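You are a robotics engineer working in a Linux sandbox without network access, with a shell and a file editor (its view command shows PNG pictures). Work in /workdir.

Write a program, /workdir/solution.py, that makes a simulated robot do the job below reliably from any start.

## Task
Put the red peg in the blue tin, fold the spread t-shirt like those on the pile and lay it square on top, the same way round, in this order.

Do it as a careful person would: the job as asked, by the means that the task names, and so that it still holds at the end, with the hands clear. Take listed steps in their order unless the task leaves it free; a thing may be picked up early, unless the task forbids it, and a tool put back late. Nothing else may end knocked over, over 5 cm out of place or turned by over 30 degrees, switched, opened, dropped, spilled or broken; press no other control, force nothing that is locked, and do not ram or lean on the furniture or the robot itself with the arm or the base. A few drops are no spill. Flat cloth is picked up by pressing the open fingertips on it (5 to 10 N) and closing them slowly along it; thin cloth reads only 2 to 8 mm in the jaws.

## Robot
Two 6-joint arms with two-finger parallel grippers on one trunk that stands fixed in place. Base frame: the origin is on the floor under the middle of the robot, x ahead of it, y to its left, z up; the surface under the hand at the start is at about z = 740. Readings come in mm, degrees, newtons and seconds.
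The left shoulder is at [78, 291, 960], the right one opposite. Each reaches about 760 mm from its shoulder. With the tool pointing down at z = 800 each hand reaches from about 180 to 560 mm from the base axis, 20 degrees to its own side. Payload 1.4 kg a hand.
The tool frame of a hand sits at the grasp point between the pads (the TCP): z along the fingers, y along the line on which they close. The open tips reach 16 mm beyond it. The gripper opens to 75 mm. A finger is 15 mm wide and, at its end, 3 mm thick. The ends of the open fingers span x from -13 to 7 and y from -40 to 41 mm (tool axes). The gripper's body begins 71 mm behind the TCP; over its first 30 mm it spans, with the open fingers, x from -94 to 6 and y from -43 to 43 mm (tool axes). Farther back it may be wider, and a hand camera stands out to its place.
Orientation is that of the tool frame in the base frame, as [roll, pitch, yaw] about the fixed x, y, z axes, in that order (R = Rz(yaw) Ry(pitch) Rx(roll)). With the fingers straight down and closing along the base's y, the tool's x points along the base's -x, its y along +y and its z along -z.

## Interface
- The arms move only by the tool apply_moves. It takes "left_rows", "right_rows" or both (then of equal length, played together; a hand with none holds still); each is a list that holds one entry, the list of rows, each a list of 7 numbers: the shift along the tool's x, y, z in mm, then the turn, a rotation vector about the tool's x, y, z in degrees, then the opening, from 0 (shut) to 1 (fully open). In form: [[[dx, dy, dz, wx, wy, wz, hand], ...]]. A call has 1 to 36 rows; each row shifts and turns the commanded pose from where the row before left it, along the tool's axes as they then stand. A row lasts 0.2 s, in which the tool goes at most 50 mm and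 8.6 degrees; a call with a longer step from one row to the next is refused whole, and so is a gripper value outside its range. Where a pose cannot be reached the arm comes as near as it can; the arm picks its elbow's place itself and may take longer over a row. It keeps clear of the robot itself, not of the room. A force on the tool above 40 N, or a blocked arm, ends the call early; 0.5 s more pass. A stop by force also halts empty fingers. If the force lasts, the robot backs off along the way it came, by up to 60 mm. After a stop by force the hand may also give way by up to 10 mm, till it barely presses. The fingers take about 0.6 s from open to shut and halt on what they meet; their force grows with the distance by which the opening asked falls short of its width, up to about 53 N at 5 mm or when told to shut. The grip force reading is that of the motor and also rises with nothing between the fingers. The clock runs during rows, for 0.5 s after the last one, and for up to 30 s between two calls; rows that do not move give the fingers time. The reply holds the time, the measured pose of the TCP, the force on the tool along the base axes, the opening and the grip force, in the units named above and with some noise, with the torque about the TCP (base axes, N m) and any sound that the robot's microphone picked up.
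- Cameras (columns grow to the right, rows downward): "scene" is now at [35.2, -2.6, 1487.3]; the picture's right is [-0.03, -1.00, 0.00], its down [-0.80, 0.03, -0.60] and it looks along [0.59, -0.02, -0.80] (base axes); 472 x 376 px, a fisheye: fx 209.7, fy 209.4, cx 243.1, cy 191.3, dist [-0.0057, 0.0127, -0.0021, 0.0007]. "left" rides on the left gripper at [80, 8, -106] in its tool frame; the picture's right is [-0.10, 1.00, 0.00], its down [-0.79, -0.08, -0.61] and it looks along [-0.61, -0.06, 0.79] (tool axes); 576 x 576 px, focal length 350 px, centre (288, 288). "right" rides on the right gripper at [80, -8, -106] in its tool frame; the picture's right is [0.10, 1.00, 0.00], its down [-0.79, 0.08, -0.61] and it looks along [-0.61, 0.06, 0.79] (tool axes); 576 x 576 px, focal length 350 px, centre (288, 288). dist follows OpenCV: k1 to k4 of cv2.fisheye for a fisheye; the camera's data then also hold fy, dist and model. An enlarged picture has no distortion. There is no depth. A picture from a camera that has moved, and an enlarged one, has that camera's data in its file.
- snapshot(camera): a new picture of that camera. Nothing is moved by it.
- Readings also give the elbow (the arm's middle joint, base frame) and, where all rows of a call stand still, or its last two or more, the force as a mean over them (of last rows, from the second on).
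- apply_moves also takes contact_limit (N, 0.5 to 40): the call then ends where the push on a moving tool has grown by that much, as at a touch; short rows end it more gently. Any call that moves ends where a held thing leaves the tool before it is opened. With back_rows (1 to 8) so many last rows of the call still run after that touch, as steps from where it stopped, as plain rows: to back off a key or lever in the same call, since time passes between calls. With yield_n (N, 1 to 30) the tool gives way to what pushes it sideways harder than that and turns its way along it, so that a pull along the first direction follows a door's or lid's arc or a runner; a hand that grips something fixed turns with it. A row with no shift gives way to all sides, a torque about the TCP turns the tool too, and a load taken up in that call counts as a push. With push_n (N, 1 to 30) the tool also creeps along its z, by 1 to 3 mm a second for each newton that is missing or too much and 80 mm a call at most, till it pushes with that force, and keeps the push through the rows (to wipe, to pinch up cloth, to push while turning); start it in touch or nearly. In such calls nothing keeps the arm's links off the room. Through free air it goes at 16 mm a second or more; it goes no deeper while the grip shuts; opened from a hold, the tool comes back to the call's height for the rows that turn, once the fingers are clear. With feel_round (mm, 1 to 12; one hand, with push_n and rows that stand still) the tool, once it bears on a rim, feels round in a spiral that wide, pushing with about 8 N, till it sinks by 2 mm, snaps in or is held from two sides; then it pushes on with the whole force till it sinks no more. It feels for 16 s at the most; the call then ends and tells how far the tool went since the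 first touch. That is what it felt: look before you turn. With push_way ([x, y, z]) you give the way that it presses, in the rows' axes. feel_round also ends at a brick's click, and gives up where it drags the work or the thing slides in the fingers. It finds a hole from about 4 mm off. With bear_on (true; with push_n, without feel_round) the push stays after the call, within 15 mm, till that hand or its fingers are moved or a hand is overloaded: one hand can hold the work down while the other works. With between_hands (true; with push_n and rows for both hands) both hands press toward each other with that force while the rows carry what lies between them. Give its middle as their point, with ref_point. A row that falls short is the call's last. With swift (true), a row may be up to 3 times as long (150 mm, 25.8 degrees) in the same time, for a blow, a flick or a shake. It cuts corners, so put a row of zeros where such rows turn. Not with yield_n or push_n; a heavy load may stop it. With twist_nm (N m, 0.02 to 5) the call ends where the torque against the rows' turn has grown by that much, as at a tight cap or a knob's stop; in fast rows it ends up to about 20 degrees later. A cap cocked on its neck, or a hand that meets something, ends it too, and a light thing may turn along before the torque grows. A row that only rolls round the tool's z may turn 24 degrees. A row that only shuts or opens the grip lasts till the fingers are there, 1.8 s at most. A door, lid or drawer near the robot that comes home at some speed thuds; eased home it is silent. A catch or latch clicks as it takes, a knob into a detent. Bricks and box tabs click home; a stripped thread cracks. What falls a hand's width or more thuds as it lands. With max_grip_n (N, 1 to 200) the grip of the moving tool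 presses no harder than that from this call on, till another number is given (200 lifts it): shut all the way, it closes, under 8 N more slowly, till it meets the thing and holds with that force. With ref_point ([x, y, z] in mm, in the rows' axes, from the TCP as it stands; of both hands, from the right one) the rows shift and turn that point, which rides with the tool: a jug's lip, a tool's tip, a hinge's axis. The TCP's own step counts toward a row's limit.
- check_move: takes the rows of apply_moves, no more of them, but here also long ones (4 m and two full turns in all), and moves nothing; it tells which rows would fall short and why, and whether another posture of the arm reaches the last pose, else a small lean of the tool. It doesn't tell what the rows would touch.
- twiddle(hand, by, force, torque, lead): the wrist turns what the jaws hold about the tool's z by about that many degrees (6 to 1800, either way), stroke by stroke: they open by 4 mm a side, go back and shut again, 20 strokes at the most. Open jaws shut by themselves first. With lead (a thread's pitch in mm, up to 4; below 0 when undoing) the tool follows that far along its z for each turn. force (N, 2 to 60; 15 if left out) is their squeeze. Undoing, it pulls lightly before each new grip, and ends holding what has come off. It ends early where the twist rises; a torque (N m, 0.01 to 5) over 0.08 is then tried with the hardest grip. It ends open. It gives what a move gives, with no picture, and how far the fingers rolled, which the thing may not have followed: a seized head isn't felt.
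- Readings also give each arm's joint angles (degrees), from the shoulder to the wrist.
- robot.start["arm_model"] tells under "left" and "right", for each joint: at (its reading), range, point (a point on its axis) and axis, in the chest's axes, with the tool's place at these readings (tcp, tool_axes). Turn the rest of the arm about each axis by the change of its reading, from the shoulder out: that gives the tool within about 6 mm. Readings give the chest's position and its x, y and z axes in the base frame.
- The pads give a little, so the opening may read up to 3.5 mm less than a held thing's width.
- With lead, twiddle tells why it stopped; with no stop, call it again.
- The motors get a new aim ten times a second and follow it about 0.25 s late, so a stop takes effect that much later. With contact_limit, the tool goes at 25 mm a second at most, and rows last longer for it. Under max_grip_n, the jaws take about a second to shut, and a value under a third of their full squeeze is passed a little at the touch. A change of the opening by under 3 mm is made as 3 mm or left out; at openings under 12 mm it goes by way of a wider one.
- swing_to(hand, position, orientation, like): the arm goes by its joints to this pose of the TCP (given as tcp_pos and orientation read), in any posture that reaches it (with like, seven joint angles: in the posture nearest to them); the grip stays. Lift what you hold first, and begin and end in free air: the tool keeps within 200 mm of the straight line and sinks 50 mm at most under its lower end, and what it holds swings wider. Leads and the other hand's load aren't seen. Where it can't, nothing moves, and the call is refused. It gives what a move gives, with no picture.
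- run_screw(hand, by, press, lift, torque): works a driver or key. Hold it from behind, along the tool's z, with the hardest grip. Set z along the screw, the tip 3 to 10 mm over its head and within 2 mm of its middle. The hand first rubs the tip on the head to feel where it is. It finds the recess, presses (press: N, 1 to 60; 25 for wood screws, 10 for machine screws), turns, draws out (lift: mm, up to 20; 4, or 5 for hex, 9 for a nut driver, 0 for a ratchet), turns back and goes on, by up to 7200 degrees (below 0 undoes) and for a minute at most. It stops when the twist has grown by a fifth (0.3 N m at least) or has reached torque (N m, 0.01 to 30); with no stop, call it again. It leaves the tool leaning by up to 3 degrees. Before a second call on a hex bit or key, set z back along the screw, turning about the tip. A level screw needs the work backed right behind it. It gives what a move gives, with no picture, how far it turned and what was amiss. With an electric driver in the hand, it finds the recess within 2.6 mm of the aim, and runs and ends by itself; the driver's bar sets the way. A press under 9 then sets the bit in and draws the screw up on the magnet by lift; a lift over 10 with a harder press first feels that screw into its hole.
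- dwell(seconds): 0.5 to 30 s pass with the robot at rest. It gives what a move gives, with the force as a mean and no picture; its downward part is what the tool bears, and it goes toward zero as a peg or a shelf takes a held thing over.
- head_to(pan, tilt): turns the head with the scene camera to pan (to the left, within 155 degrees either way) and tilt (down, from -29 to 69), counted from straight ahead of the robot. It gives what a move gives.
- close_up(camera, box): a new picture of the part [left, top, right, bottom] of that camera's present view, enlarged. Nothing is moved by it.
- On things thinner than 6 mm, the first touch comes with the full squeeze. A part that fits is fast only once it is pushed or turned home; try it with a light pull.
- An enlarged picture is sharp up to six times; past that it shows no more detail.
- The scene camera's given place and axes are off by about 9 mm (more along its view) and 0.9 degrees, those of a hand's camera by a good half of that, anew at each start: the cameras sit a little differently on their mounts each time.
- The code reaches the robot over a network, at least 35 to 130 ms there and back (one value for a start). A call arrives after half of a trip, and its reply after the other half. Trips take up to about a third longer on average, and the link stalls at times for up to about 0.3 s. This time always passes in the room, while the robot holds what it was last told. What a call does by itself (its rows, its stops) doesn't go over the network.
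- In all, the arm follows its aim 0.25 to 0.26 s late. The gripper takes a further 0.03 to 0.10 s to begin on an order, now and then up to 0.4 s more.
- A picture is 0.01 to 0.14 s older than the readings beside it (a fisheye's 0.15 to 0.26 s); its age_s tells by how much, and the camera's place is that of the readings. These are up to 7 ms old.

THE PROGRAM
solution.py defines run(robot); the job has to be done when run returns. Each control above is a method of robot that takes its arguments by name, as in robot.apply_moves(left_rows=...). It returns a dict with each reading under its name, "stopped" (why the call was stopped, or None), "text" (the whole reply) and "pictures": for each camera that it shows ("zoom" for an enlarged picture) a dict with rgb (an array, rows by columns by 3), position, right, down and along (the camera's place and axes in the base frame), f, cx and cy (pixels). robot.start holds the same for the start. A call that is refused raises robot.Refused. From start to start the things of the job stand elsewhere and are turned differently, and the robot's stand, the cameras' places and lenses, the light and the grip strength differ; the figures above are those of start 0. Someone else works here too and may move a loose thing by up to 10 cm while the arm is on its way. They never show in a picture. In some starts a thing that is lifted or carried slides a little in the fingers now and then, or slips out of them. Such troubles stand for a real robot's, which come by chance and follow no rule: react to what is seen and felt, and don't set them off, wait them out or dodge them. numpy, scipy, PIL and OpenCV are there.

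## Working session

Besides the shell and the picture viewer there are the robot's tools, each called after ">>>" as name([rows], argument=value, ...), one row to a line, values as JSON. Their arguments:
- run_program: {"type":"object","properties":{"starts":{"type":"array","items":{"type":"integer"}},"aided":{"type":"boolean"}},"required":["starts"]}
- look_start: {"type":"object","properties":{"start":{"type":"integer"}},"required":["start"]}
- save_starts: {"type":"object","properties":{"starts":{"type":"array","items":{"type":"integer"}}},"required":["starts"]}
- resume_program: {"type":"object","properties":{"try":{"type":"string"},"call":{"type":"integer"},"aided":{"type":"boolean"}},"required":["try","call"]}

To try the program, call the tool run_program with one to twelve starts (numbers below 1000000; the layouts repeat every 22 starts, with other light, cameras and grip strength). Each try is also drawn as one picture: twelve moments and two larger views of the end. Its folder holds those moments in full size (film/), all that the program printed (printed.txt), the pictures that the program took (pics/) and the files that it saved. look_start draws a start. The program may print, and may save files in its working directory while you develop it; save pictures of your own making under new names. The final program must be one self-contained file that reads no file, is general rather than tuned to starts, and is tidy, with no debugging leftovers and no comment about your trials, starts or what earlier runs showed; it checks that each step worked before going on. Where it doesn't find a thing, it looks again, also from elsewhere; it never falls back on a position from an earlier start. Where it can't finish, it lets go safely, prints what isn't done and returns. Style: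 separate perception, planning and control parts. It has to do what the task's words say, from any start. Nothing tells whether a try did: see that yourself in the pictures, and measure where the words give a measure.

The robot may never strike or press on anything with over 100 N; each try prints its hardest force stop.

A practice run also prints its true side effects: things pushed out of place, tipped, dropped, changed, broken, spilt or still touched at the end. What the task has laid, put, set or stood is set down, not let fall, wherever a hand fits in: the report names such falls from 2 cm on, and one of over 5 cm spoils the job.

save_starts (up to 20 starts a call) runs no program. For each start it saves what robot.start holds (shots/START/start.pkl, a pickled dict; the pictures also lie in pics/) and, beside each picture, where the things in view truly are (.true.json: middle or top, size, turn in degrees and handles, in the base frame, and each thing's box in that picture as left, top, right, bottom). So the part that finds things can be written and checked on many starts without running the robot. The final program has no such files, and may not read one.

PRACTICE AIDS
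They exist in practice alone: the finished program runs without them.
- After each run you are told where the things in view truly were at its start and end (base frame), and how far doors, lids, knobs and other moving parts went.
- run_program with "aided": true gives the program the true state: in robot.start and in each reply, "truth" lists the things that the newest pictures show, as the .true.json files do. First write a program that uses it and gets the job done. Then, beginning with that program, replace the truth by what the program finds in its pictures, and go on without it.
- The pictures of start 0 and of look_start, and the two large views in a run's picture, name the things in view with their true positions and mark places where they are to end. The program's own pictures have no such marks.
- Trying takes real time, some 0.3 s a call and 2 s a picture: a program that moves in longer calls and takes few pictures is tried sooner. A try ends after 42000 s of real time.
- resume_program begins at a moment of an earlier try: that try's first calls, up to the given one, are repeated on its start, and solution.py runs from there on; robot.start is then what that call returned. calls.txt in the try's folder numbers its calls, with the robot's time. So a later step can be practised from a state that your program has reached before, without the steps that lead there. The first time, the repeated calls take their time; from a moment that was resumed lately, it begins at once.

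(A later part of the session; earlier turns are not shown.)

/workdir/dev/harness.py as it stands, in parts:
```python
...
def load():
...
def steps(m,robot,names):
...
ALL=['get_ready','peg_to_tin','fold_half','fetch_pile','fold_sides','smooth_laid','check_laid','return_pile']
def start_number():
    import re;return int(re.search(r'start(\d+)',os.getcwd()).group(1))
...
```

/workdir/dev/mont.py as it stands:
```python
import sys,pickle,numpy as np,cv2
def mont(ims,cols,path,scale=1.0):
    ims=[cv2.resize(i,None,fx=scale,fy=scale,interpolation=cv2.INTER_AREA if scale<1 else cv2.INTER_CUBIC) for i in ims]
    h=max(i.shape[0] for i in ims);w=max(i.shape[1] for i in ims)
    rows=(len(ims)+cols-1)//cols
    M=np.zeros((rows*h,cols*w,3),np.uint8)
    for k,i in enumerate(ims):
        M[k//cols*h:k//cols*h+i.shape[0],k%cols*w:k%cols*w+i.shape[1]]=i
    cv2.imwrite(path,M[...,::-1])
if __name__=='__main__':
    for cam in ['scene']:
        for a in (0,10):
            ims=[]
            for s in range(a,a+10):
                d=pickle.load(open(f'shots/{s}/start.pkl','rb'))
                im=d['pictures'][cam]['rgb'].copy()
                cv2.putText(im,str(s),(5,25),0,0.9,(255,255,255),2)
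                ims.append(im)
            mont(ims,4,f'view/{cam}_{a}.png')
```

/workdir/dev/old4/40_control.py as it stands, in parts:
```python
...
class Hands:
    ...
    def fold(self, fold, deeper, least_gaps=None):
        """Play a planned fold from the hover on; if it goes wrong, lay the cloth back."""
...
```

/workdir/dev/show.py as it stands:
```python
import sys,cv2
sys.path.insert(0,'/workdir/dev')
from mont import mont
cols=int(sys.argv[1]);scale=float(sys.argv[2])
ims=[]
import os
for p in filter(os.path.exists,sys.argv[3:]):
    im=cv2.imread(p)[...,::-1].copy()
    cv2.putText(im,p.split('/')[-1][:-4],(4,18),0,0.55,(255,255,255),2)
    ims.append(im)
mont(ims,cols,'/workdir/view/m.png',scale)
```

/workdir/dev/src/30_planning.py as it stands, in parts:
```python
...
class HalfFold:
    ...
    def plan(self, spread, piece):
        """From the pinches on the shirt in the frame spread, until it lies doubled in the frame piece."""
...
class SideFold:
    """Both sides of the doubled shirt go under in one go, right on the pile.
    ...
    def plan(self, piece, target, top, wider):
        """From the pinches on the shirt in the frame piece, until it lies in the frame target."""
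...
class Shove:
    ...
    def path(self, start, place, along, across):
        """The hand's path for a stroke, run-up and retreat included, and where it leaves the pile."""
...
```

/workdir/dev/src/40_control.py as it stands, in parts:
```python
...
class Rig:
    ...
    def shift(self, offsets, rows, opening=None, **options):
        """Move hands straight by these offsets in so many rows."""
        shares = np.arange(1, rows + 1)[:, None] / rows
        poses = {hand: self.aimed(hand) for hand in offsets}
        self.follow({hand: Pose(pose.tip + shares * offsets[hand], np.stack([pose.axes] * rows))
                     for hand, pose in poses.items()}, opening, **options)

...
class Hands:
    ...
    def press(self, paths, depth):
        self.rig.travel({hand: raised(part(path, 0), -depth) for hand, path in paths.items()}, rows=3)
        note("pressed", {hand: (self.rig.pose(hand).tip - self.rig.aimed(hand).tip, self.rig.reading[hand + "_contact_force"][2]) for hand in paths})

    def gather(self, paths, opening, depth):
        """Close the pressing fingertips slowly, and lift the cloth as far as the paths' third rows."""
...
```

```bash
cd /workdir; cat dev/src/40_control.py; cat dev/harness.py
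```

```text
# ======================================================================
# Control
# ======================================================================

class Rig:
    """Moves the hands along paths of true poses, making up for the joints' errors."""

    # How far a joint trails its command: so many degrees, and more for each N m of load.
    DRAG = np.array([0.2, 0.1, 0.1, 0.7, 0.35, 1.4])
    DRAG_PER_LOAD = np.array([0.0, 0.12, 0.12, 0.6, 0.0, 0.0])

    def __init__(self, robot):
        self.robot, self.reading = robot, robot.start
        self.arms = {hand: Arm(robot.start, hand) for hand in HANDS}
        self.aim = {hand: self.joints(hand) for hand in HANDS}      # true joint angles
        self.command = {hand: self.arms[hand].pose(self.aim[hand]) for hand in HANDS}
        self.sense = {hand: np.zeros(6) for hand in HANDS}          # of each joint's last motion
        self.opening = {hand: min(self.gap(hand), FULL_OPENING) for hand in HANDS}

    def call(self, name, **arguments):
        try:
            reply = getattr(self.robot, name)(**arguments)
        except self.robot.Refused as refusal:
            raise Trouble(f"the robot refused {name}: {refusal}") from refusal
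        if "left_tcp_pos" in reply:
            self.reading = reply
        return reply

    def joints(self, hand):
        return np.array(self.reading[hand + "_joint angles"], float)[Arm.USED]

    def true_joints(self, hand):
        return self.joints(hand) + self.arms[hand].error(self.joints(hand))

    def pose(self, hand):
        return self.arms[hand].pose(self.true_joints(hand))

    def aimed(self, hand):
        return self.arms[hand].pose(self.aim[hand])

    def held_up(self, hand):
        """How far the fingertips stand above their aim."""
        return self.pose(hand).tip[2] - self.aimed(hand).tip[2]

    def gap(self, hand):
        return self.reading[hand + "_finger_gap"]

    def anchor(self, hand, pose=None):
        """Send a free hand to an absolute pose, after which its command is known exactly."""
        arm = self.arms[hand]
        aim = self.aim[hand] if pose is None else arm.solve(pose)[0]
        joints = aim - arm.error(aim)
        command = arm.pose(joints)
        self.call("swing_to", hand=hand, like=np.insert(joints, 2, 0).tolist(),
                  position=(command.tip - command.axes @ FINGERTIPS).tolist(),
                  orientation=Rotation.from_matrix(command.axes).as_euler("xyz", degrees=True).tolist())
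        self.sense[hand] = np.clip((joints - self.joints(hand)) / self.drag(hand, aim), -1, 1)
        self.aim[hand], self.command[hand] = aim, command

    def drag(self, hand, joints):
        return self.DRAG + self.DRAG_PER_LOAD * abs(self.arms[hand].loads(joints))

    def commands(self, hand, aims):
        """The joint commands that bring an arm to these true angles, one after the other."""
        arm, sense, senses = self.arms[hand], self.sense[hand], []
        for step in np.diff(aims, axis=0, prepend=self.aim[hand][None]):
            sense = np.clip(sense + step / 0.25, -1, 1)
            senses.append(sense)
        joints = aims - arm.error(aims) + np.array(senses) * self.drag(hand, aims)
        return np.clip(joints, arm.limits[:, 0], arm.limits[:, 1]), sense

    def rows(self, aims, openings):
        """Rows for joint paths of equal length, split where a step would be too long."""
        paths, senses, pieces = {}, {}, 1
        for hand, path in aims.items():
            joints, senses[hand] = self.commands(hand, path)
            joints = np.r_[[self.arms[hand].solve(self.command[hand])[0]], joints]
            pose = self.arms[hand].pose(joints)
            shift = norm(np.diff(pose.tip, axis=0))
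            twist = norm(turn_vector(inverse(pose.axes[:-1]) @ pose.axes[1:]))
            pieces = np.maximum(pieces, np.ceil(np.maximum(shift / 45, twist / 8.2))).astype(int)
            paths[hand] = np.c_[joints, np.r_[self.opening[hand], openings[hand]]]
        marks = np.concatenate([i + np.arange(1, n + 1) / n for i, n in enumerate(pieces)])
        rows, ends = {}, {}
        for hand, path in paths.items():
            path = np.stack([np.interp(marks, np.arange(len(path)), c) for c in path.T], 1)
            pose, last = self.arms[hand].pose(path[:, :6]), self.command[hand]
            axes = np.r_[[last.axes], pose.axes]
            centres = np.r_[[last.tip], pose.tip] - axes @ FINGERTIPS
            back = inverse(axes[:-1])
            rows[hand] = np.c_[apply(back, np.diff(centres, axis=0)), turn_vector(back @ axes[1:]),
                               np.clip(path[:, 6] / FULL_OPENING, 0, 1)]
            ends[hand] = Pose(pose.tip[-1], pose.axes[-1]), senses[hand]
        return rows, ends

    def play(self, aims, opening=None, **options):
        """Run the arms through true joint angles, a row each; opening in mm, one or one a row."""
        count = len(next(iter(aims.values())))
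        openings = {hand: np.broadcast_to(self.opening[hand] if opening is None else opening, count)
                    for hand in aims}
        rows, ends = self.rows(aims, openings)
        for first in range(0, len(next(iter(rows.values()))), 36):
            reply = self.call("apply_moves", **options, **{
                hand + "_rows": [part[first:first + 36].tolist()] for hand, part in rows.items()})
            short = [line for line in reply["text"].splitlines() if "out of reach" in line]
            if reply["stopped"] or short:
                for hand in aims:
                    self.aim[hand] = self.true_joints(hand)
                    self.command[hand] = self.arms[hand].pose(self.joints(hand))
                raise Trouble("a move ended early: " + (reply["stopped"] or short[0]))
        for hand in aims:
            self.command[hand], self.sense[hand] = ends[hand]
            self.aim[hand], self.opening[hand] = aims[hand][-1], openings[hand][-1]

    def solve(self, paths):
        aims = {}
        for hand, path in paths.items():
            aims[hand], margin = self.arms[hand].reach(path)
            if np.min(margin) < -5:
                raise Trouble(f"the {hand} hand cannot reach where it should go")
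        return aims

    def follow(self, paths, opening=None, **options):
        self.play(self.solve(paths), opening, **options)

    def shift(self, offsets, rows, opening=None, **options):
        """Move hands straight by these offsets in so many rows."""
        shares = np.arange(1, rows + 1)[:, None] / rows
        poses = {hand: self.aimed(hand) for hand in offsets}
        self.follow({hand: Pose(pose.tip + shares * offsets[hand], np.stack([pose.axes] * rows))
                     for hand, pose in poses.items()}, opening, **options)

    def travel(self, goals, opening=None, rows=2, **options):
        """Move hands to poses in so many rows or more, never lower than the start or the goal."""
        ends = self.solve(goals)
        rows = max(rows, *(int(np.ceil(abs(end - self.aim[hand]).max() / 6)) for hand, end in ends.items()))
        shares = np.arange(1, rows + 1)[:, None] / rows
        aims = {}
        for hand, end in ends.items():
            path = self.arms[hand].pose(self.aim[hand] + shares * (end - self.aim[hand]))
            floor = min(self.aimed(hand).tip[2], goals[hand].tip[2])
            aims[hand] = self.arms[hand].solve(path._replace(
                tip=at_height(path.tip, np.maximum(path.tip[:, 2], floor))))[0]
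        self.play(aims, opening, **options)

    def settle(self, hands, tolerance=2.0):
        """Nudge free hands until their fingertips are over the places aimed at."""
        goals = {hand: self.aim[hand] for hand in hands}
        nudges = {hand: np.zeros(6) for hand in hands}
        for _ in range(3):
            off = [hand for hand in hands
                   if norm((self.pose(hand).tip - self.arms[hand].pose(goals[hand]).tip)[:2]) > tolerance]
            if not off:
                break
            for hand in off:
                nudges[hand] += 0.8 * (goals[hand] - self.true_joints(hand))
            self.play({hand: (goals[hand] + nudges[hand])[None] for hand in off})


class Hands:
    """The moves by which the hands come to their work, hold cloth and leave it."""

    HOVER = 25.0            # the fingertips' height over a place before they go down on it
    PRESS_DEPTH = 11.0      # aiming so far under the cloth presses on it with 5 to 10 N
    CLOTH_GAP = 1.0         # the jaws read at least this with cloth between them

    def __init__(self, rig):
        self.rig, self.arms = rig, rig.arms

    def park(self, *hands):
        self.rig.travel({hand: park_pose(self.arms[hand]) for hand in hands or HANDS})

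    def withdraw(self, hands=HANDS):
        """Lift hands clear and park them afresh, wherever a move has left them."""
        rig = self.rig
        for hand in hands:
            with suppress(Trouble):
                if rig.aimed(hand).tip[2] < PLATFORM_Z:
                    rig.travel({hand: above(self.arms[hand], rig.aimed(hand), 85)}, rows=3)
        for hand in hands:
            with suppress(Trouble):
                self.park(hand)
            rig.anchor(hand, park_pose(self.arms[hand]))

    def lower(self, hand, pose, height):
        """Come down on a pose from so high; tells how far something holds the hand up."""
        self.rig.travel({hand: raised(pose, height)})
        self.rig.settle([hand])
        self.rig.shift({hand: -height * UP}, 4)
        return self.rig.held_up(hand)

    def hover(self, paths, opening):
        """Bring the open fingertips just over the starts of these paths, one hand after the other."""
        starts = {hand: part(path, 0) for hand, path in paths.items()}
        for hand in sorted(starts, reverse=True):
            self.rig.travel({hand: above(self.arms[hand], starts[hand], 65)}, opening, max_grip_n=200)
        self.rig.travel({hand: above(self.arms[hand], pose, self.HOVER) for hand, pose in starts.items()})
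        self.rig.settle(list(paths))

    def press(self, paths, depth):
        self.rig.travel({hand: raised(part(path, 0), -depth) for hand, path in paths.items()}, rows=3)
        note("pressed", {hand: (self.rig.pose(hand).tip - self.rig.aimed(hand).tip, self.rig.reading[hand + "_contact_force"][2]) for hand in paths})

    def gather(self, paths, opening, depth):
        """Close the pressing fingertips slowly, and lift the cloth as far as the paths' third rows."""
        closing = np.r_[np.arange(opening - 9, 0, -9), np.zeros(4)]
        moves = {hand: part(path, np.r_[np.zeros(len(closing), int), 1, 2]) for hand, path in paths.items()}
        for move in moves.values():
            move.tip[:-2, 2] -= depth + np.linspace(0.3, 2.1, len(closing))
        self.rig.follow(moves, np.r_[closing, 0, 0])
        note("pinched", {hand: (self.rig.pose(hand).tip - self.rig.aimed(hand).tip, self.rig.gap(hand)) for hand in paths})

    def pinch(self, fold, wanted_gaps):
        """Pinch the cloth. A hand that gets too little smooths its pleat out and presses harder."""
        paths = fold.paths
        for attempt in range(3):
            depth = self.PRESS_DEPTH + 3 * attempt
            self.press(paths, depth)
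            if attempt:
                self.rig.shift({hand: 0 * UP for hand in paths}, 6, np.linspace(0, fold.opening, 7)[1:])
            self.gather(paths, fold.opening, depth)
            paths = {hand: path for hand, path in paths.items() if self.rig.gap(hand) < wanted_gaps[hand]}
            if not paths:
                return

    def check_grip(self):
        for hand in HANDS:
            if self.rig.gap(hand) < self.CLOTH_GAP:
                raise Trouble(f"the {hand} hand does not hold the cloth")

    @contextmanager
    def holding(self, fold, wanted_gaps):
        """Pinch the cloth for a fold; if anything goes wrong while it is held, lay it back."""
        try:
            self.pinch(fold, wanted_gaps)
            yield
        except MISHAPS:
            with suppress(Trouble):
                self.go_back(fold, 0)
            self.let_go(HANDS)
            raise

    def carry(self, fold, start=3):
        """Follow a fold's paths from this row on; at each stop make up for how far the hands stray."""
        trims = {hand: np.zeros((2, 3)) for hand in HANDS}
        for first, last in zip((start, *fold.stops), (*fold.stops, None)):
            self.check_grip()
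            moves = {hand: part(path, np.s_[first:last]) for hand, path in fold.paths.items()}
            ramp = np.minimum(np.arange(1, len(moves["left"].tip) + 1) / 2, 1)[:, None]
            self.rig.follow({hand: move._replace(tip=move.tip + trims[hand][0] + ramp * trims[hand][1])
                             for hand, move in moves.items()})
            line = unit(moves["right"].tip[-1] - moves["left"].tip[-1])
            for hand, move in moves.items():
                stray = move.tip[-1] - self.rig.pose(hand).tip
                trims[hand] = np.array([trims[hand].sum(0), 0.8 * (stray - line * dot(stray, line))])
            note("carried", {hand: (self.rig.pose(hand).tip - move.tip[-1], self.rig.gap(hand)) for hand, move in moves.items()})

    def go_back(self, fold, row):
        """Go back along a fold's paths as far as this row."""
        now = np.argmin(sum(norm(path.tip - self.rig.aimed(hand).tip) for hand, path in fold.paths.items()))
        self.rig.follow({hand: part(path, np.r_[now:row:-1, row]) for hand, path in fold.paths.items()})

    def let_go(self, hands, away=0 * UP):
        """Open the fingers a little, draw them out of the cloth, ending so far aside, and park."""
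        self.rig.shift({hand: 1.2 * UP for hand in hands}, 3, 20)
        moves, shares = {}, np.array([[0.3], [0.65], [1.0]])
        for hand in hands:
            pose = self.rig.aimed(hand)
            tips = pose.tip + shares * (away - 30 * pose.axes[:, 2]) + shares ** 2 * 25 * UP
            moves[hand] = Pose(tips, np.stack([pose.axes] * len(tips)))
        try:
            self.rig.follow(moves)
            self.park(*hands)
        except Trouble:
            note("TROUBLE in let_go")
            self.withdraw(hands)

    def pat(self, hand, poses):
        """Press lightly on one place after the other, straight down, and park."""
        for pose in poses:
            over = {hand: above(self.arms[hand], pose, 65)}
            self.rig.travel(over, FULL_OPENING)
            self.rig.travel({hand: pose}, rows=4)
            note("press", self.rig.reading["right_contact_force"][2], self.rig.held_up(hand))
            self.rig.travel(over, rows=3)
        self.park(hand)

    def stroke(self, hand, path):
        """Come down beside the pile with shut fingers, feel for the table, push along the path and park."""
        rig, arm, start = self.rig, self.arms[hand], part(path, 0)
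        rig.travel({hand: above(arm, start, 85)}, 0)
        rig.travel({hand: start._replace(tip=at_height(start.tip, TABLE_Z - 1))}, rows=5)
        felt = rig.pose(hand).tip[2] - TABLE_Z
        note("beside", felt)
        if felt > 15:
            raise Trouble("the fingers met something beside the pile")
        path = raised(path, felt)
        rig.follow({hand: path})
        rig.travel({hand: above(arm, part(path, -1), 85)}, rows=3)
        self.park(hand)


class Eyes:
    """Takes pictures and places their cameras where the calibration found them."""

    def __init__(self, rig):
        self.rig = rig
        self.scene_error = np.zeros(6)
        self.shifts = {hand: np.zeros(3) for hand in HANDS}
        self.mounts = {hand: np.eye(3) for hand in HANDS}
        self.fisheye = None

    def aim_head(self, pan, tilt):
        self.rig.call("head_to", pan=pan, tilt=tilt)
        self.fisheye = self.rig.call("snapshot", camera="scene")["pictures"]["scene"]

    def scene(self, points, margin=8):
        """An enlarged view of the part of the scene that holds these points."""
        pixels = fisheye_pixels(self.fisheye, points)
        middle, half = (pixels.max(0) + pixels.min(0)) / 2, np.ptp(pixels, axis=0).max() / 2 + margin
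        size = np.array(self.fisheye["rgb"].shape[1::-1])
        box = np.r_[np.clip(middle - max(half, 30), 0, size), np.clip(middle + max(half, 30), 0, size)]
        view = View(self.rig.call("close_up", camera="scene", box=box.astype(int).tolist())["pictures"]["zoom"])
        return self.corrected(view)

    def corrected(self, view):
        view.origin = view.origin + self.scene_error[:3]
        view.axes = turn(self.scene_error[3:]) @ view.axes
        return view

    def shot(self, hand):
        """A hand's picture with its camera as given."""
        view = View(self.rig.call("snapshot", camera=hand)["pictures"][hand])
        joints = self.rig.joints(hand)
        read = self.rig.arms[hand].pose(joints)
        return Shot(joints, (view.origin - read.tip) @ read.axes, read.axes.T @ view.axes, view)

    def hand(self, hand):
        shot, pose = self.shot(hand), self.rig.pose(hand)
        axes = pose.axes @ self.mounts[hand]
        shot.view.origin = pose.tip + axes @ (shot.origin + self.shifts[hand])
        shot.view.axes = axes @ shot.axes
        return shot.view

"""development wrapper: loads src/*.py, logs to a file, keeps checkpoints"""
import glob,os,pickle,time,sys,types,traceback,numpy as np,cv2
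np.set_printoptions(precision=1,suppress=True,linewidth=220,legacy='1.25')
def load():
    m=types.ModuleType('prog');sys.modules['prog']=m
    src=''.join(open(f).read() for f in sorted(glob.glob('/workdir/dev/src/*.py')))
    exec(compile(src,'prog','exec'),m.__dict__);m.T0=time.time();m.JOB=None;m.REC=[];m.NP=0
    import linecache;linecache.cache['prog']=(len(src),None,src.splitlines(True),'prog')
    def fmt(a):
        if isinstance(a,dict): return '{'+' '.join(f'{k[0]}:{fmt(v)}' for k,v in a.items())+'}'
        if isinstance(a,(tuple,list)): return '('+' '.join(fmt(v) for v in a)+')'
        if isinstance(a,(float,np.floating)): return '%.2f'%a if abs(a)<3 else '%.1f'%a
        return str(a)
    def note(*a):
        with open('log.txt','a') as f: f.write('t=%s w=%.0f '%(m.JOB.rig.reading['clock'] if m.JOB else '',time.time()-m.T0)+' '.join(fmt(v) for v in a)+'\n')
    def peek(job,frame,flat=False,size=270,ratio=.6,name=None,z=748.,slab=None):
        if getattr(m,'DRY',0): return
        u,v=np.meshgrid([-size,size],[-size*ratio,size*ratio]);P=frame.point(u.ravel(),v.ravel(),z)
        if not flat: P=np.r_[P,frame.point(np.array([-size,size]),np.zeros(2),1050)]
        view=job.eyes.scene(P,0);m.NP+=1;rgb=m.LAST
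        if flat:
            U,V=np.meshgrid(np.arange(size,-size,-1.),np.arange(size*ratio,-size*ratio,-1.),indexing='ij')
            uv=np.float32(view.pixels(frame.point(U,V,z))-.5);rgb=cv2.remap(rgb,uv[...,0],uv[...,1],cv2.INTER_LINEAR)
            for k in range(-5,6):
                a=int(size+k*50);b=int(size*ratio+k*50);cv2.line(rgb,(0,a),(8,a),(255,255,255));cv2.line(rgb,(b,0),(b,8),(255,255,255))
            if slab is not None:
                c=frame.local(m.slab_corners(slab));cv2.polylines(rgb,[np.int32(np.c_[size*ratio-c[:,1],size-c[:,0]])],True,(0,255,255))
        cv2.imwrite((name or 'peek%02d'%m.NP)+'.png',rgb[...,::-1])
    def truth(job):
        if getattr(m,'DRY',0) or 'truth' not in job.rig.reading: return ''
        return sorted([(*t['centre'],t['yaw']+90) for t in job.rig.call('snapshot',camera='scene').get('truth',[]) if 'folded' in t['name'] and 'centre' in t],key=lambda t:-t[2])
    m.truth=truth
    def true_packet(job):
        T=job.rig.call('snapshot',camera='scene')['truth'];p=max([t for t in T if 'folded' in t['name'] and 'centre' in t],key=lambda t:t['centre'][2],default=None)
        if p and p['centre'][2]>765: m.TP=m.Frame(np.array(p['centre'][:2]),p['yaw']+90)
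        G=getattr(m,'TP',None) or job.pile.frame.moved(job.pile.length/2)
        for t in T:
            if t['name']=='yellow t-shirt':
                c=G.local(np.array(t['corners']));c=c[np.argsort(np.arctan2(c[:,1],c[:,0]))]
                note('TRUE' if hasattr(m,'TP') else 'TRUE?','neck',G.local(np.array(t['neck'])).round().astype(int).tolist(),'NR FR FL NL',c.round().astype(int).tolist(),'own',G.local(np.array(t['own_corners'])).round().astype(int).tolist(),int(t['top_z']),t['lies_open'])
    m.true_packet=true_packet
    def inspect(job,name='above'):
        if getattr(m,'DRY',0): return
        rig,pile=job.rig,job.pile;F=pile.frame.moved(pile.length/2);z=pile.top+18
        if 'truth' in rig.reading: true_packet(job)
        if not getattr(m,'MOSAIC',0): return
        U,V=np.meshgrid(np.arange(160,-160,-1.),np.arange(144,-144,-1.),indexing='ij');P=F.point(U,V,z);acc=np.zeros(U.shape+(3,));W=np.zeros(U.shape)+1e-30
        for u,v in ((-70,0),(30,-60),(130,0),(30,60)):
            try: rig.travel({'right':m.lookout(job.arms['right'],F.point(u,v,z),250)},75)
            except m.Trouble: continue
            view=job.eyes.hand('right');uv=np.float32(view.pixels(P)-.5);rgb=cv2.remap(m.LAST,uv[...,0],uv[...,1],cv2.INTER_LINEAR)*1.
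            ok=(uv.min(-1)>0)&(uv.max(-1)<575)&((uv[...,1]<255)|(abs(uv[...,0]-300)<45)&(uv[...,1]<330));w=ok*np.exp(-((U-u)**2+(V-v)**2)/1500)
            rgb*=200/max(np.percentile(rgb[ok&(abs(U)<100)&(abs(V)<80)][:,0],60),20);acc+=rgb*w[...,None];W+=w
        job.hands.park('right');rgb=np.uint8(np.clip(acc/W[...,None],0,255));c=F.local(m.slab_corners(pile._replace(frame=F.moved(-114.5),length=229,width=189)))
        for a in c: cv2.drawMarker(rgb,(int(144-a[1]),int(160-a[0])),(0,255,255),cv2.MARKER_CROSS,30)
        cv2.imwrite(name+'.png',rgb[...,::-1])
    m.inspect=inspect
    play=m.Rig.play
    def played(self,aims,*a,**k):
        try: play(self,aims,*a,**k)
        except m.Trouble:
            note('STOP',{h:(self.pose(h).tip,self.reading[h+'_contact_force']) for h in aims});raise
        if not getattr(m,'DRY',0):
            with open('track.txt','a') as f:
                for h in aims: print(int(h=='left'),self.reading['clock'],*np.round(np.r_[self.arms[h].solve(self.command[h])[0],self.joints(h),self.sense[h],self.arms[h].loads(self.joints(h)),self.gap(h)],2),file=f)
    m.Rig.play=played
    call=m.Rig.call
    def logged(self,name,**k):
        t,c=time.time(),self.reading['clock'];r=call(self,name,**k)
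        if not getattr(m,'DRY',0):
            extra=[l for l in r['text'].splitlines() if not l.startswith(('left_','right_','clock','chest','head '))]
            with open('calls.log','a') as f: f.write('%s t=%.1f dt=%.1f real=%.0f rows=%s %s\n'%(name,self.reading['clock'],self.reading['clock']-c,time.time()-t,[len(v[0]) for a,v in k.items() if a.endswith('_rows')],' | '.join(extra)[:400]))
        return r
    m.Rig.call=logged
    init=m.View.__init__
    def keep(self,pic): m.LAST=pic['rgb'];init(self,pic)
    m.View.__init__=keep
    m.note=note;m.peek=peek;m.record=lambda *a:(m.REC.append(a),pickle.dump(m.REC,open('rec.pkl','wb')))
    return m
def key(r): return (r['clock'],tuple(r['left_tcp_pos']),tuple(r['right_tcp_pos']))
def save(m,job,name):
    job.rig.call('dwell',seconds=.5)
    r=job.rig.robot;job.rig.robot=None;rd=job.rig.reading;job.rig.reading={k:v for k,v in rd.items() if k!='pictures'}
    pickle.dump(job,open(f'ck_{name}_{rd["clock"]}.pkl','wb'));job.rig.robot=r;m.note('checkpoint',name)
def begin(m,robot):
    if robot.start['clock']<.5: m.JOB=m.Job(robot);return m.JOB,None
    best=None
    for f in glob.glob('/workdir/runs/*/ck_*.pkl'):
        if abs(float(f.split('_')[-1][:-4])-robot.start['clock'])>1.5: continue
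        j=pickle.load(open(f,"rb"));d=sum(np.abs(np.subtract(j.rig.reading[h+'_joint angles'],robot.start[h+'_joint angles'])).sum() for h in m.HANDS)+abs(j.rig.reading['clock']-robot.start['clock'])
        if best is None or d<best[0]: best=(d,j,f)
    d,j,f=best;j.rig.robot=robot;j.rig.reading=robot.start;m.JOB=j;m.note('resumed',f,d)
    return j,f.split('_')[-2]
def steps(m,robot,names):
    job,done=begin(m,robot)
    try:
        for n in names[[x.replace('_','') for x in names].index(done)+1 if done else 0:]:
            if n=='check_laid':
                try: job.check_laid()
                except m.Trouble as t: m.note('TROUBLE',t)
            else: job.persist(getattr(job,n),3)
            save(m,job,n.replace('_',''))
    except Exception as e:
        m.note(traceback.format_exc());print('FAILED',repr(e)[:300])
ALL=['get_ready','peg_to_tin','fold_half','fetch_pile','fold_sides','smooth_laid','check_laid','return_pile']
def start_number():
    import re;return int(re.search(r'start(\d+)',os.getcwd()).group(1))
def pic(f):
    import json;d=json.load(open(f+'.json'));d['rgb']=cv2.imread(f+'.png')[...,::-1].copy();return d
class DryRobot:
    """kinematic stand-in: the joints are where they are aimed; every picture is the given one"""
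    def __init__(s,m,job,picture): s.m,s.job,s.pic,s.n,s.rows=m,job,picture,0,0
    def __getattr__(s,name):
        def call(**k):
            s.n+=1;s.rows+=max([len(v[0]) for a,v in k.items() if a.endswith('_rows') and isinstance(v,list)]+[0])
            return dict(text='',stopped=None,pictures={c:s.pic for c in ('zoom','scene','left','right')})
        return call
def dry_job(m,ck,picture):
    m.Slab.__new__.__defaults__=(0,)
    j=pickle.load(open(glob.glob(ck)[0],'rb'));j.rig.robot=DryRobot(m,j,pic(picture));m.JOB=j;m.DRY=1
    m.Rig.true_joints=lambda s,h:s.aim[h];m.Rig.joints=lambda s,h:s.aim[h]-s.arms[h].error(s.aim[h])
    m.note=lambda *a:print('   ',*a);os.chdir('/tmp');return j
```

```bash
cd /workdir; cut -c1-240 runs/032_start389/log.txt | grep -n -A26 "checkpoint fetchpile"; grep -n "held thing" runs/032_start389/calls.log | cut -c1-500; for s in 377 381 385 393; do echo == $s; grep -E "pressed|pinched" runs/032_start$s/log.txt | tail -n +3 | cut -c1-200; done
```

```text
38:t=250.4 w=625 checkpoint fetchpile
39-t=250.4 w=626 motif [0. 0.] 0.00 0.88
40-t=250.4 w=627 TRUE neck (2 163) NR FR FL NL ((154 199) (126 395) (-192 347) (-156 168)) own ((154 199) (-153 177) (-182 220) (153 297)) 765 0.50
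41-t=250.4 w=628 motif [6. 0.] 0.00 0.91
42-t=250.4 w=628 doubled ([446.3  71.6] -87.5) 228.2 (71.0 66.0)
43-t=250.4 w=628 bare 88.0
44-t=265.4 w=677 motif [0. 0.] -0.50 0.89
45-t=267.0 w=697 pressed {l:([ 4.4 -2.8 13.2] 7.0) r:([-0.3  1.1 12.4] 7.3)}
46-t=280.5 w=950 pinched {l:([ 0.2 -1.9 -1.4] 4.0) r:([ 0.2  2.5 -1.6] 7.6)}
47-t=281.7 w=970 pressed {l:([ 3.6 -4.6 16.2] 7.7)}
48-t=286.0 w=1044 STOP {l:([557.7  45.5 746.8] (-0.20 1.60 2.80))}
49-t=295.4 w=1129 TROUBLE fold_sides Trouble('a move ended early: stopped in row 5 (left hand): the held thing left the tool; the commanded pose is now the measured one')
50-t=299.1 w=1133 motif [0. 0.] 0.00 0.88
51-t=299.1 w=1135 TRUE neck (25 168) NR FR FL NL ((140 201) (156 363) (-197 316) (-173 195)) own ((140 201) (-130 183) (-188 224) (153 302)) 778 0.48
52-t=299.1 w=1135 motif [ 5. 23.] -0.50 0.90
53-t=299.1 w=1135 doubled ([469.9  71.7] -88.0) 226.2 (71.0 65.0)
54-t=299.1 w=1135 bare 88.0
55-t=314.2 w=1189 motif [0. 0.] 0.00 0.89
56-t=316.4 w=1228 pressed {l:([ 2.  -2.2 14.5] 7.3) r:([ 0.3  5.8 17.2] 6.2)}
57-t=325.9 w=1415 pinched {l:([-1.  -3.9 -0.9] 4.8) r:([-2.7  3.4  1.4] 4.2)}
58-t=335.0 w=1576 carried {l:([ 6.5  0.4 -6.3] 4.2) r:([-6.7  3.2 -7.1] 4.0)}
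59-t=336.6 w=1607 carried {l:([ 8.6 -0.1 -3.2] 4.2) r:([-6.2  0.5 -1.5] 4.0)}
60-t=338.2 w=1638 carried {l:([ 4.4 -2.2  4.9] 4.2) r:([-6.5  4.9  1.3] 3.8)}
61-t=340.2 w=1673 carried {l:([  4.1   3.4 -12.8] 4.2) r:([-9.  -2.1 -1.6] 3.8)}
62-t=342.7 w=1724 carried {l:([ 4.5 -3.3  8.2] 4.2) r:([-7.  -1.4  4. ] 3.8)}
63-t=343.9 w=1751 carried {l:([ 3.7 -2.8  4.6] 4.2) r:([-9.2  0.9 -0.6] 3.8)}
64-t=343.9 w=1754 edge ([-2.  -1.   2.9] [10. 12. 12.])
174:apply_moves t=286.0 dt=2.3 real=39 rows=[12] left joints allow a turn about the tool's z of: [50.0, -190.0] | stopped in row 5 (left hand): the held thing left the tool; the commanded pose is now the measured one
== 377
t=251.1 w=596 pressed {l:([ 3.  -3.4 14.3] 7.5) r:([ 1.7  3.  16.5] 6.7)}
t=260.0 w=750 pinched {l:([-1.1 -2.9 -3.3] 6.5) r:([0.3 4.8 0.9] 6.8)}
t=261.2 w=775 pressed {l:([ 6.2 -5.9 18.1] 8.2) r:([ 6.5  3.7 19.3] 6.8)}
t=267.1 w=876 pinched {l:([ 3.1 -4.3  2.5] 7.4) r:([1.4 3.9 0.9] 6.5)}
== 381
t=257.0 w=604 pressed {l:([ 2.3 -1.9 13.7] 6.1) r:([ 1.8  5.1 19.2] 6.7)}
t=265.8 w=761 pinched {l:([-2.4 -1.3 -3.8] 6.4) r:([-0.9  5.1  4.7] 6.7)}
t=266.9 w=783 pressed {l:([ 4.3 -4.2 16.5] 7.0)}
t=277.4 w=971 pinched {l:([ 0.3 -2.6 -2.1] 6.2)}
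== 385
t=280.8 w=679 pressed {l:([ 1.6 -6.2 12.7] 7.5) r:([ 1.3  2.5 10. ] 9.9)}
t=289.6 w=852 pinched {l:([-3.2 -2.3 -5.9] 6.6) r:([1.2 4.5 1.5] 7.0)}
t=290.8 w=876 pressed {l:([ 3.5 -7.  15.4] 7.8) r:([-2.1  4.1 13.8] 9.2)}
t=321.7 w=1434 pinched {l:([-1.5 -3.7 -0.6] 6.6) r:([2.4 4.2 3.7] 7.3)}
== 393
t=265.4 w=625 pressed {l:([ 0.9 -1.3 12.5] 7.1) r:([-1.5  3.1 13.1] 5.1)}
t=274.3 w=795 pinched {l:([ 1.2 -3.5  2.8] 6.6) r:([-1.   1.8  2.1] 6.6)}
t=275.8 w=822 pressed {l:([ 2.5 -4.3 14.5] 7.4) r:([ 7.   4.9 16.3] 5.8)}
t=307.2 w=1292 pinched {l:([ 0.  -3.4 -2.3] 4.6) r:([0.2 1.8 2.2] 5.3)}
```

```bash
cd /workdir; python3 dev/show.py 9 0.55 $(for s in 376 377 378 379 380 381 385 387 389 392 393 394; do ls runs/032_start$s/held*.png | head -3; done)
```

```text
(no output)
```

View /workdir/view/m.png

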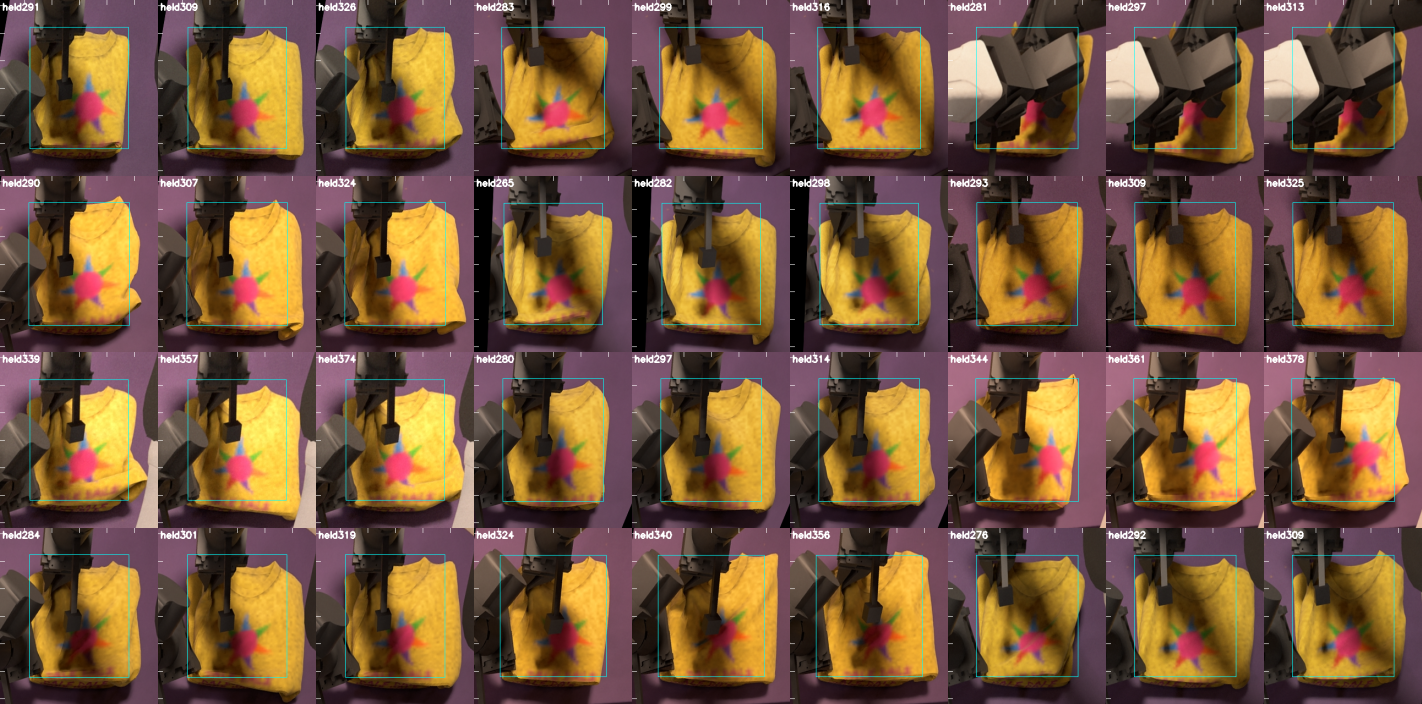

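```bash
cd /workdir; python3 - <<'E'
import re
p='dev/src/40_control.py';s=open(p).read()
old='''            self.press(paths, depth)
            if attempt:
                self.rig.shift({hand: 0 * UP for hand in paths}, 6, np.linspace(0, fold.opening, 7)[1:])
            self.gather(paths, fold.opening, depth)
'''
new='''            if attempt:
                self.press(paths, depth)
                self.rig.shift({hand: 0 * UP for hand in paths}, 6, np.linspace(0, fold.opening, 7)[1:])
                self.press(paths, -self.HOVER)
            self.press(paths, depth)
            self.gather(paths, fold.opening, depth)
'''
assert old in s;open(p,'w').write(s.replace(old,new))
E
cat > solution.py <<'E'
import sys; sys.path.insert(0,'/workdir/dev')
from harness import *
def run(robot):
    m=load();n=start_number()
    if n%4==1:      # practise the second attempt at the side pinch
        class Once(dict):
            left={'left','right'} if n%8==1 else {'left'}
            def __getitem__(s,k):
                if k in s.left: s.left.discard(k);return 99
                return dict.__getitem__(s,k)
        m.ALL_LAYERS=Once(m.ALL_LAYERS)
    over=m.Job.overhanging;plan=m.SideFold.plan
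    lays=[(65,-20),(85,-30),(65,-20)] if n%2==0 else [(50,-14),(65,-28),(50,-14)]
    now=[lays.pop(0)]
    def overhanging(s,bare):
        over(s,bare)
        if not lays: return []
        now[0]=lays.pop(0);return ['left']
    def planned(s,piece,target,top,wider):
        s.LEAD,w=now[0];return plan(s,piece,target,top,dict(left=w,right=w))
    m.Job.overhanging=overhanging;m.SideFold.plan=planned
    steps(m,robot,ALL)
E
cat dev/t2.py | head -30
```

```text
import sys;sys.path.insert(0,'/workdir/dev')
from harness import *
m=load();d='/workdir/runs/025_start286/';j=dry_job(m,d+'ck_getready*','/workdir/start0/pics/000_left')
j.hands=m.Hands(j.rig);j.home=None;v=m.View(j.rig.robot.pic)
peg=m.Block(m.Frame(np.array([367.,125]),14.),70,18,16);tin=m.Tin(np.array([388.,253]),50,40)
st={'in':0,'n':0};m.Job.peg_in=lambda s,v:peg._replace(frame=m.Frame(tin.centre,0)) if st['in'] else peg;m.Job.tin_in=lambda s,v:tin
m.Rig.gap=lambda s,h:15. if s.opening[h]==0 else s.opening[h]
rp=m.Job.release_peg
def rel(s): rp(s);st['in']=1
m.Job.release_peg=rel
m.Job.find_motif=lambda s,g,z,*a:(v,g);m.lower_edge=lambda *a:66;m.Job.look_down_on=lambda s,sc,mo,z:mo.point(0,0,z);m.Job.check_unmoved=lambda *a:None;m.misshape=lambda *a:0
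re_=m.right_edges
def edges(v,s): re_(v,s);st['n']+=1;return [np.full(60,120 if st['n']==2 else 89)]*2
m.right_edges=edges;m.Motif.locate=lambda s,v,g,*a:(g,1);m.note=lambda *a:None;m.DRY=1
for n in ALL[1:]: getattr(j,n)(*([] if n=='check_laid' else [0]));print(n,j.rig.robot.n,j.rig.robot.rows)
j.hands.withdraw()
sf=m.SideFold(j.arms,j.shirt,231,189,tin);print(sf.pinches,[sf.laying(h)[[0,12,13,-1]].ravel() for h in m.HANDS])
```

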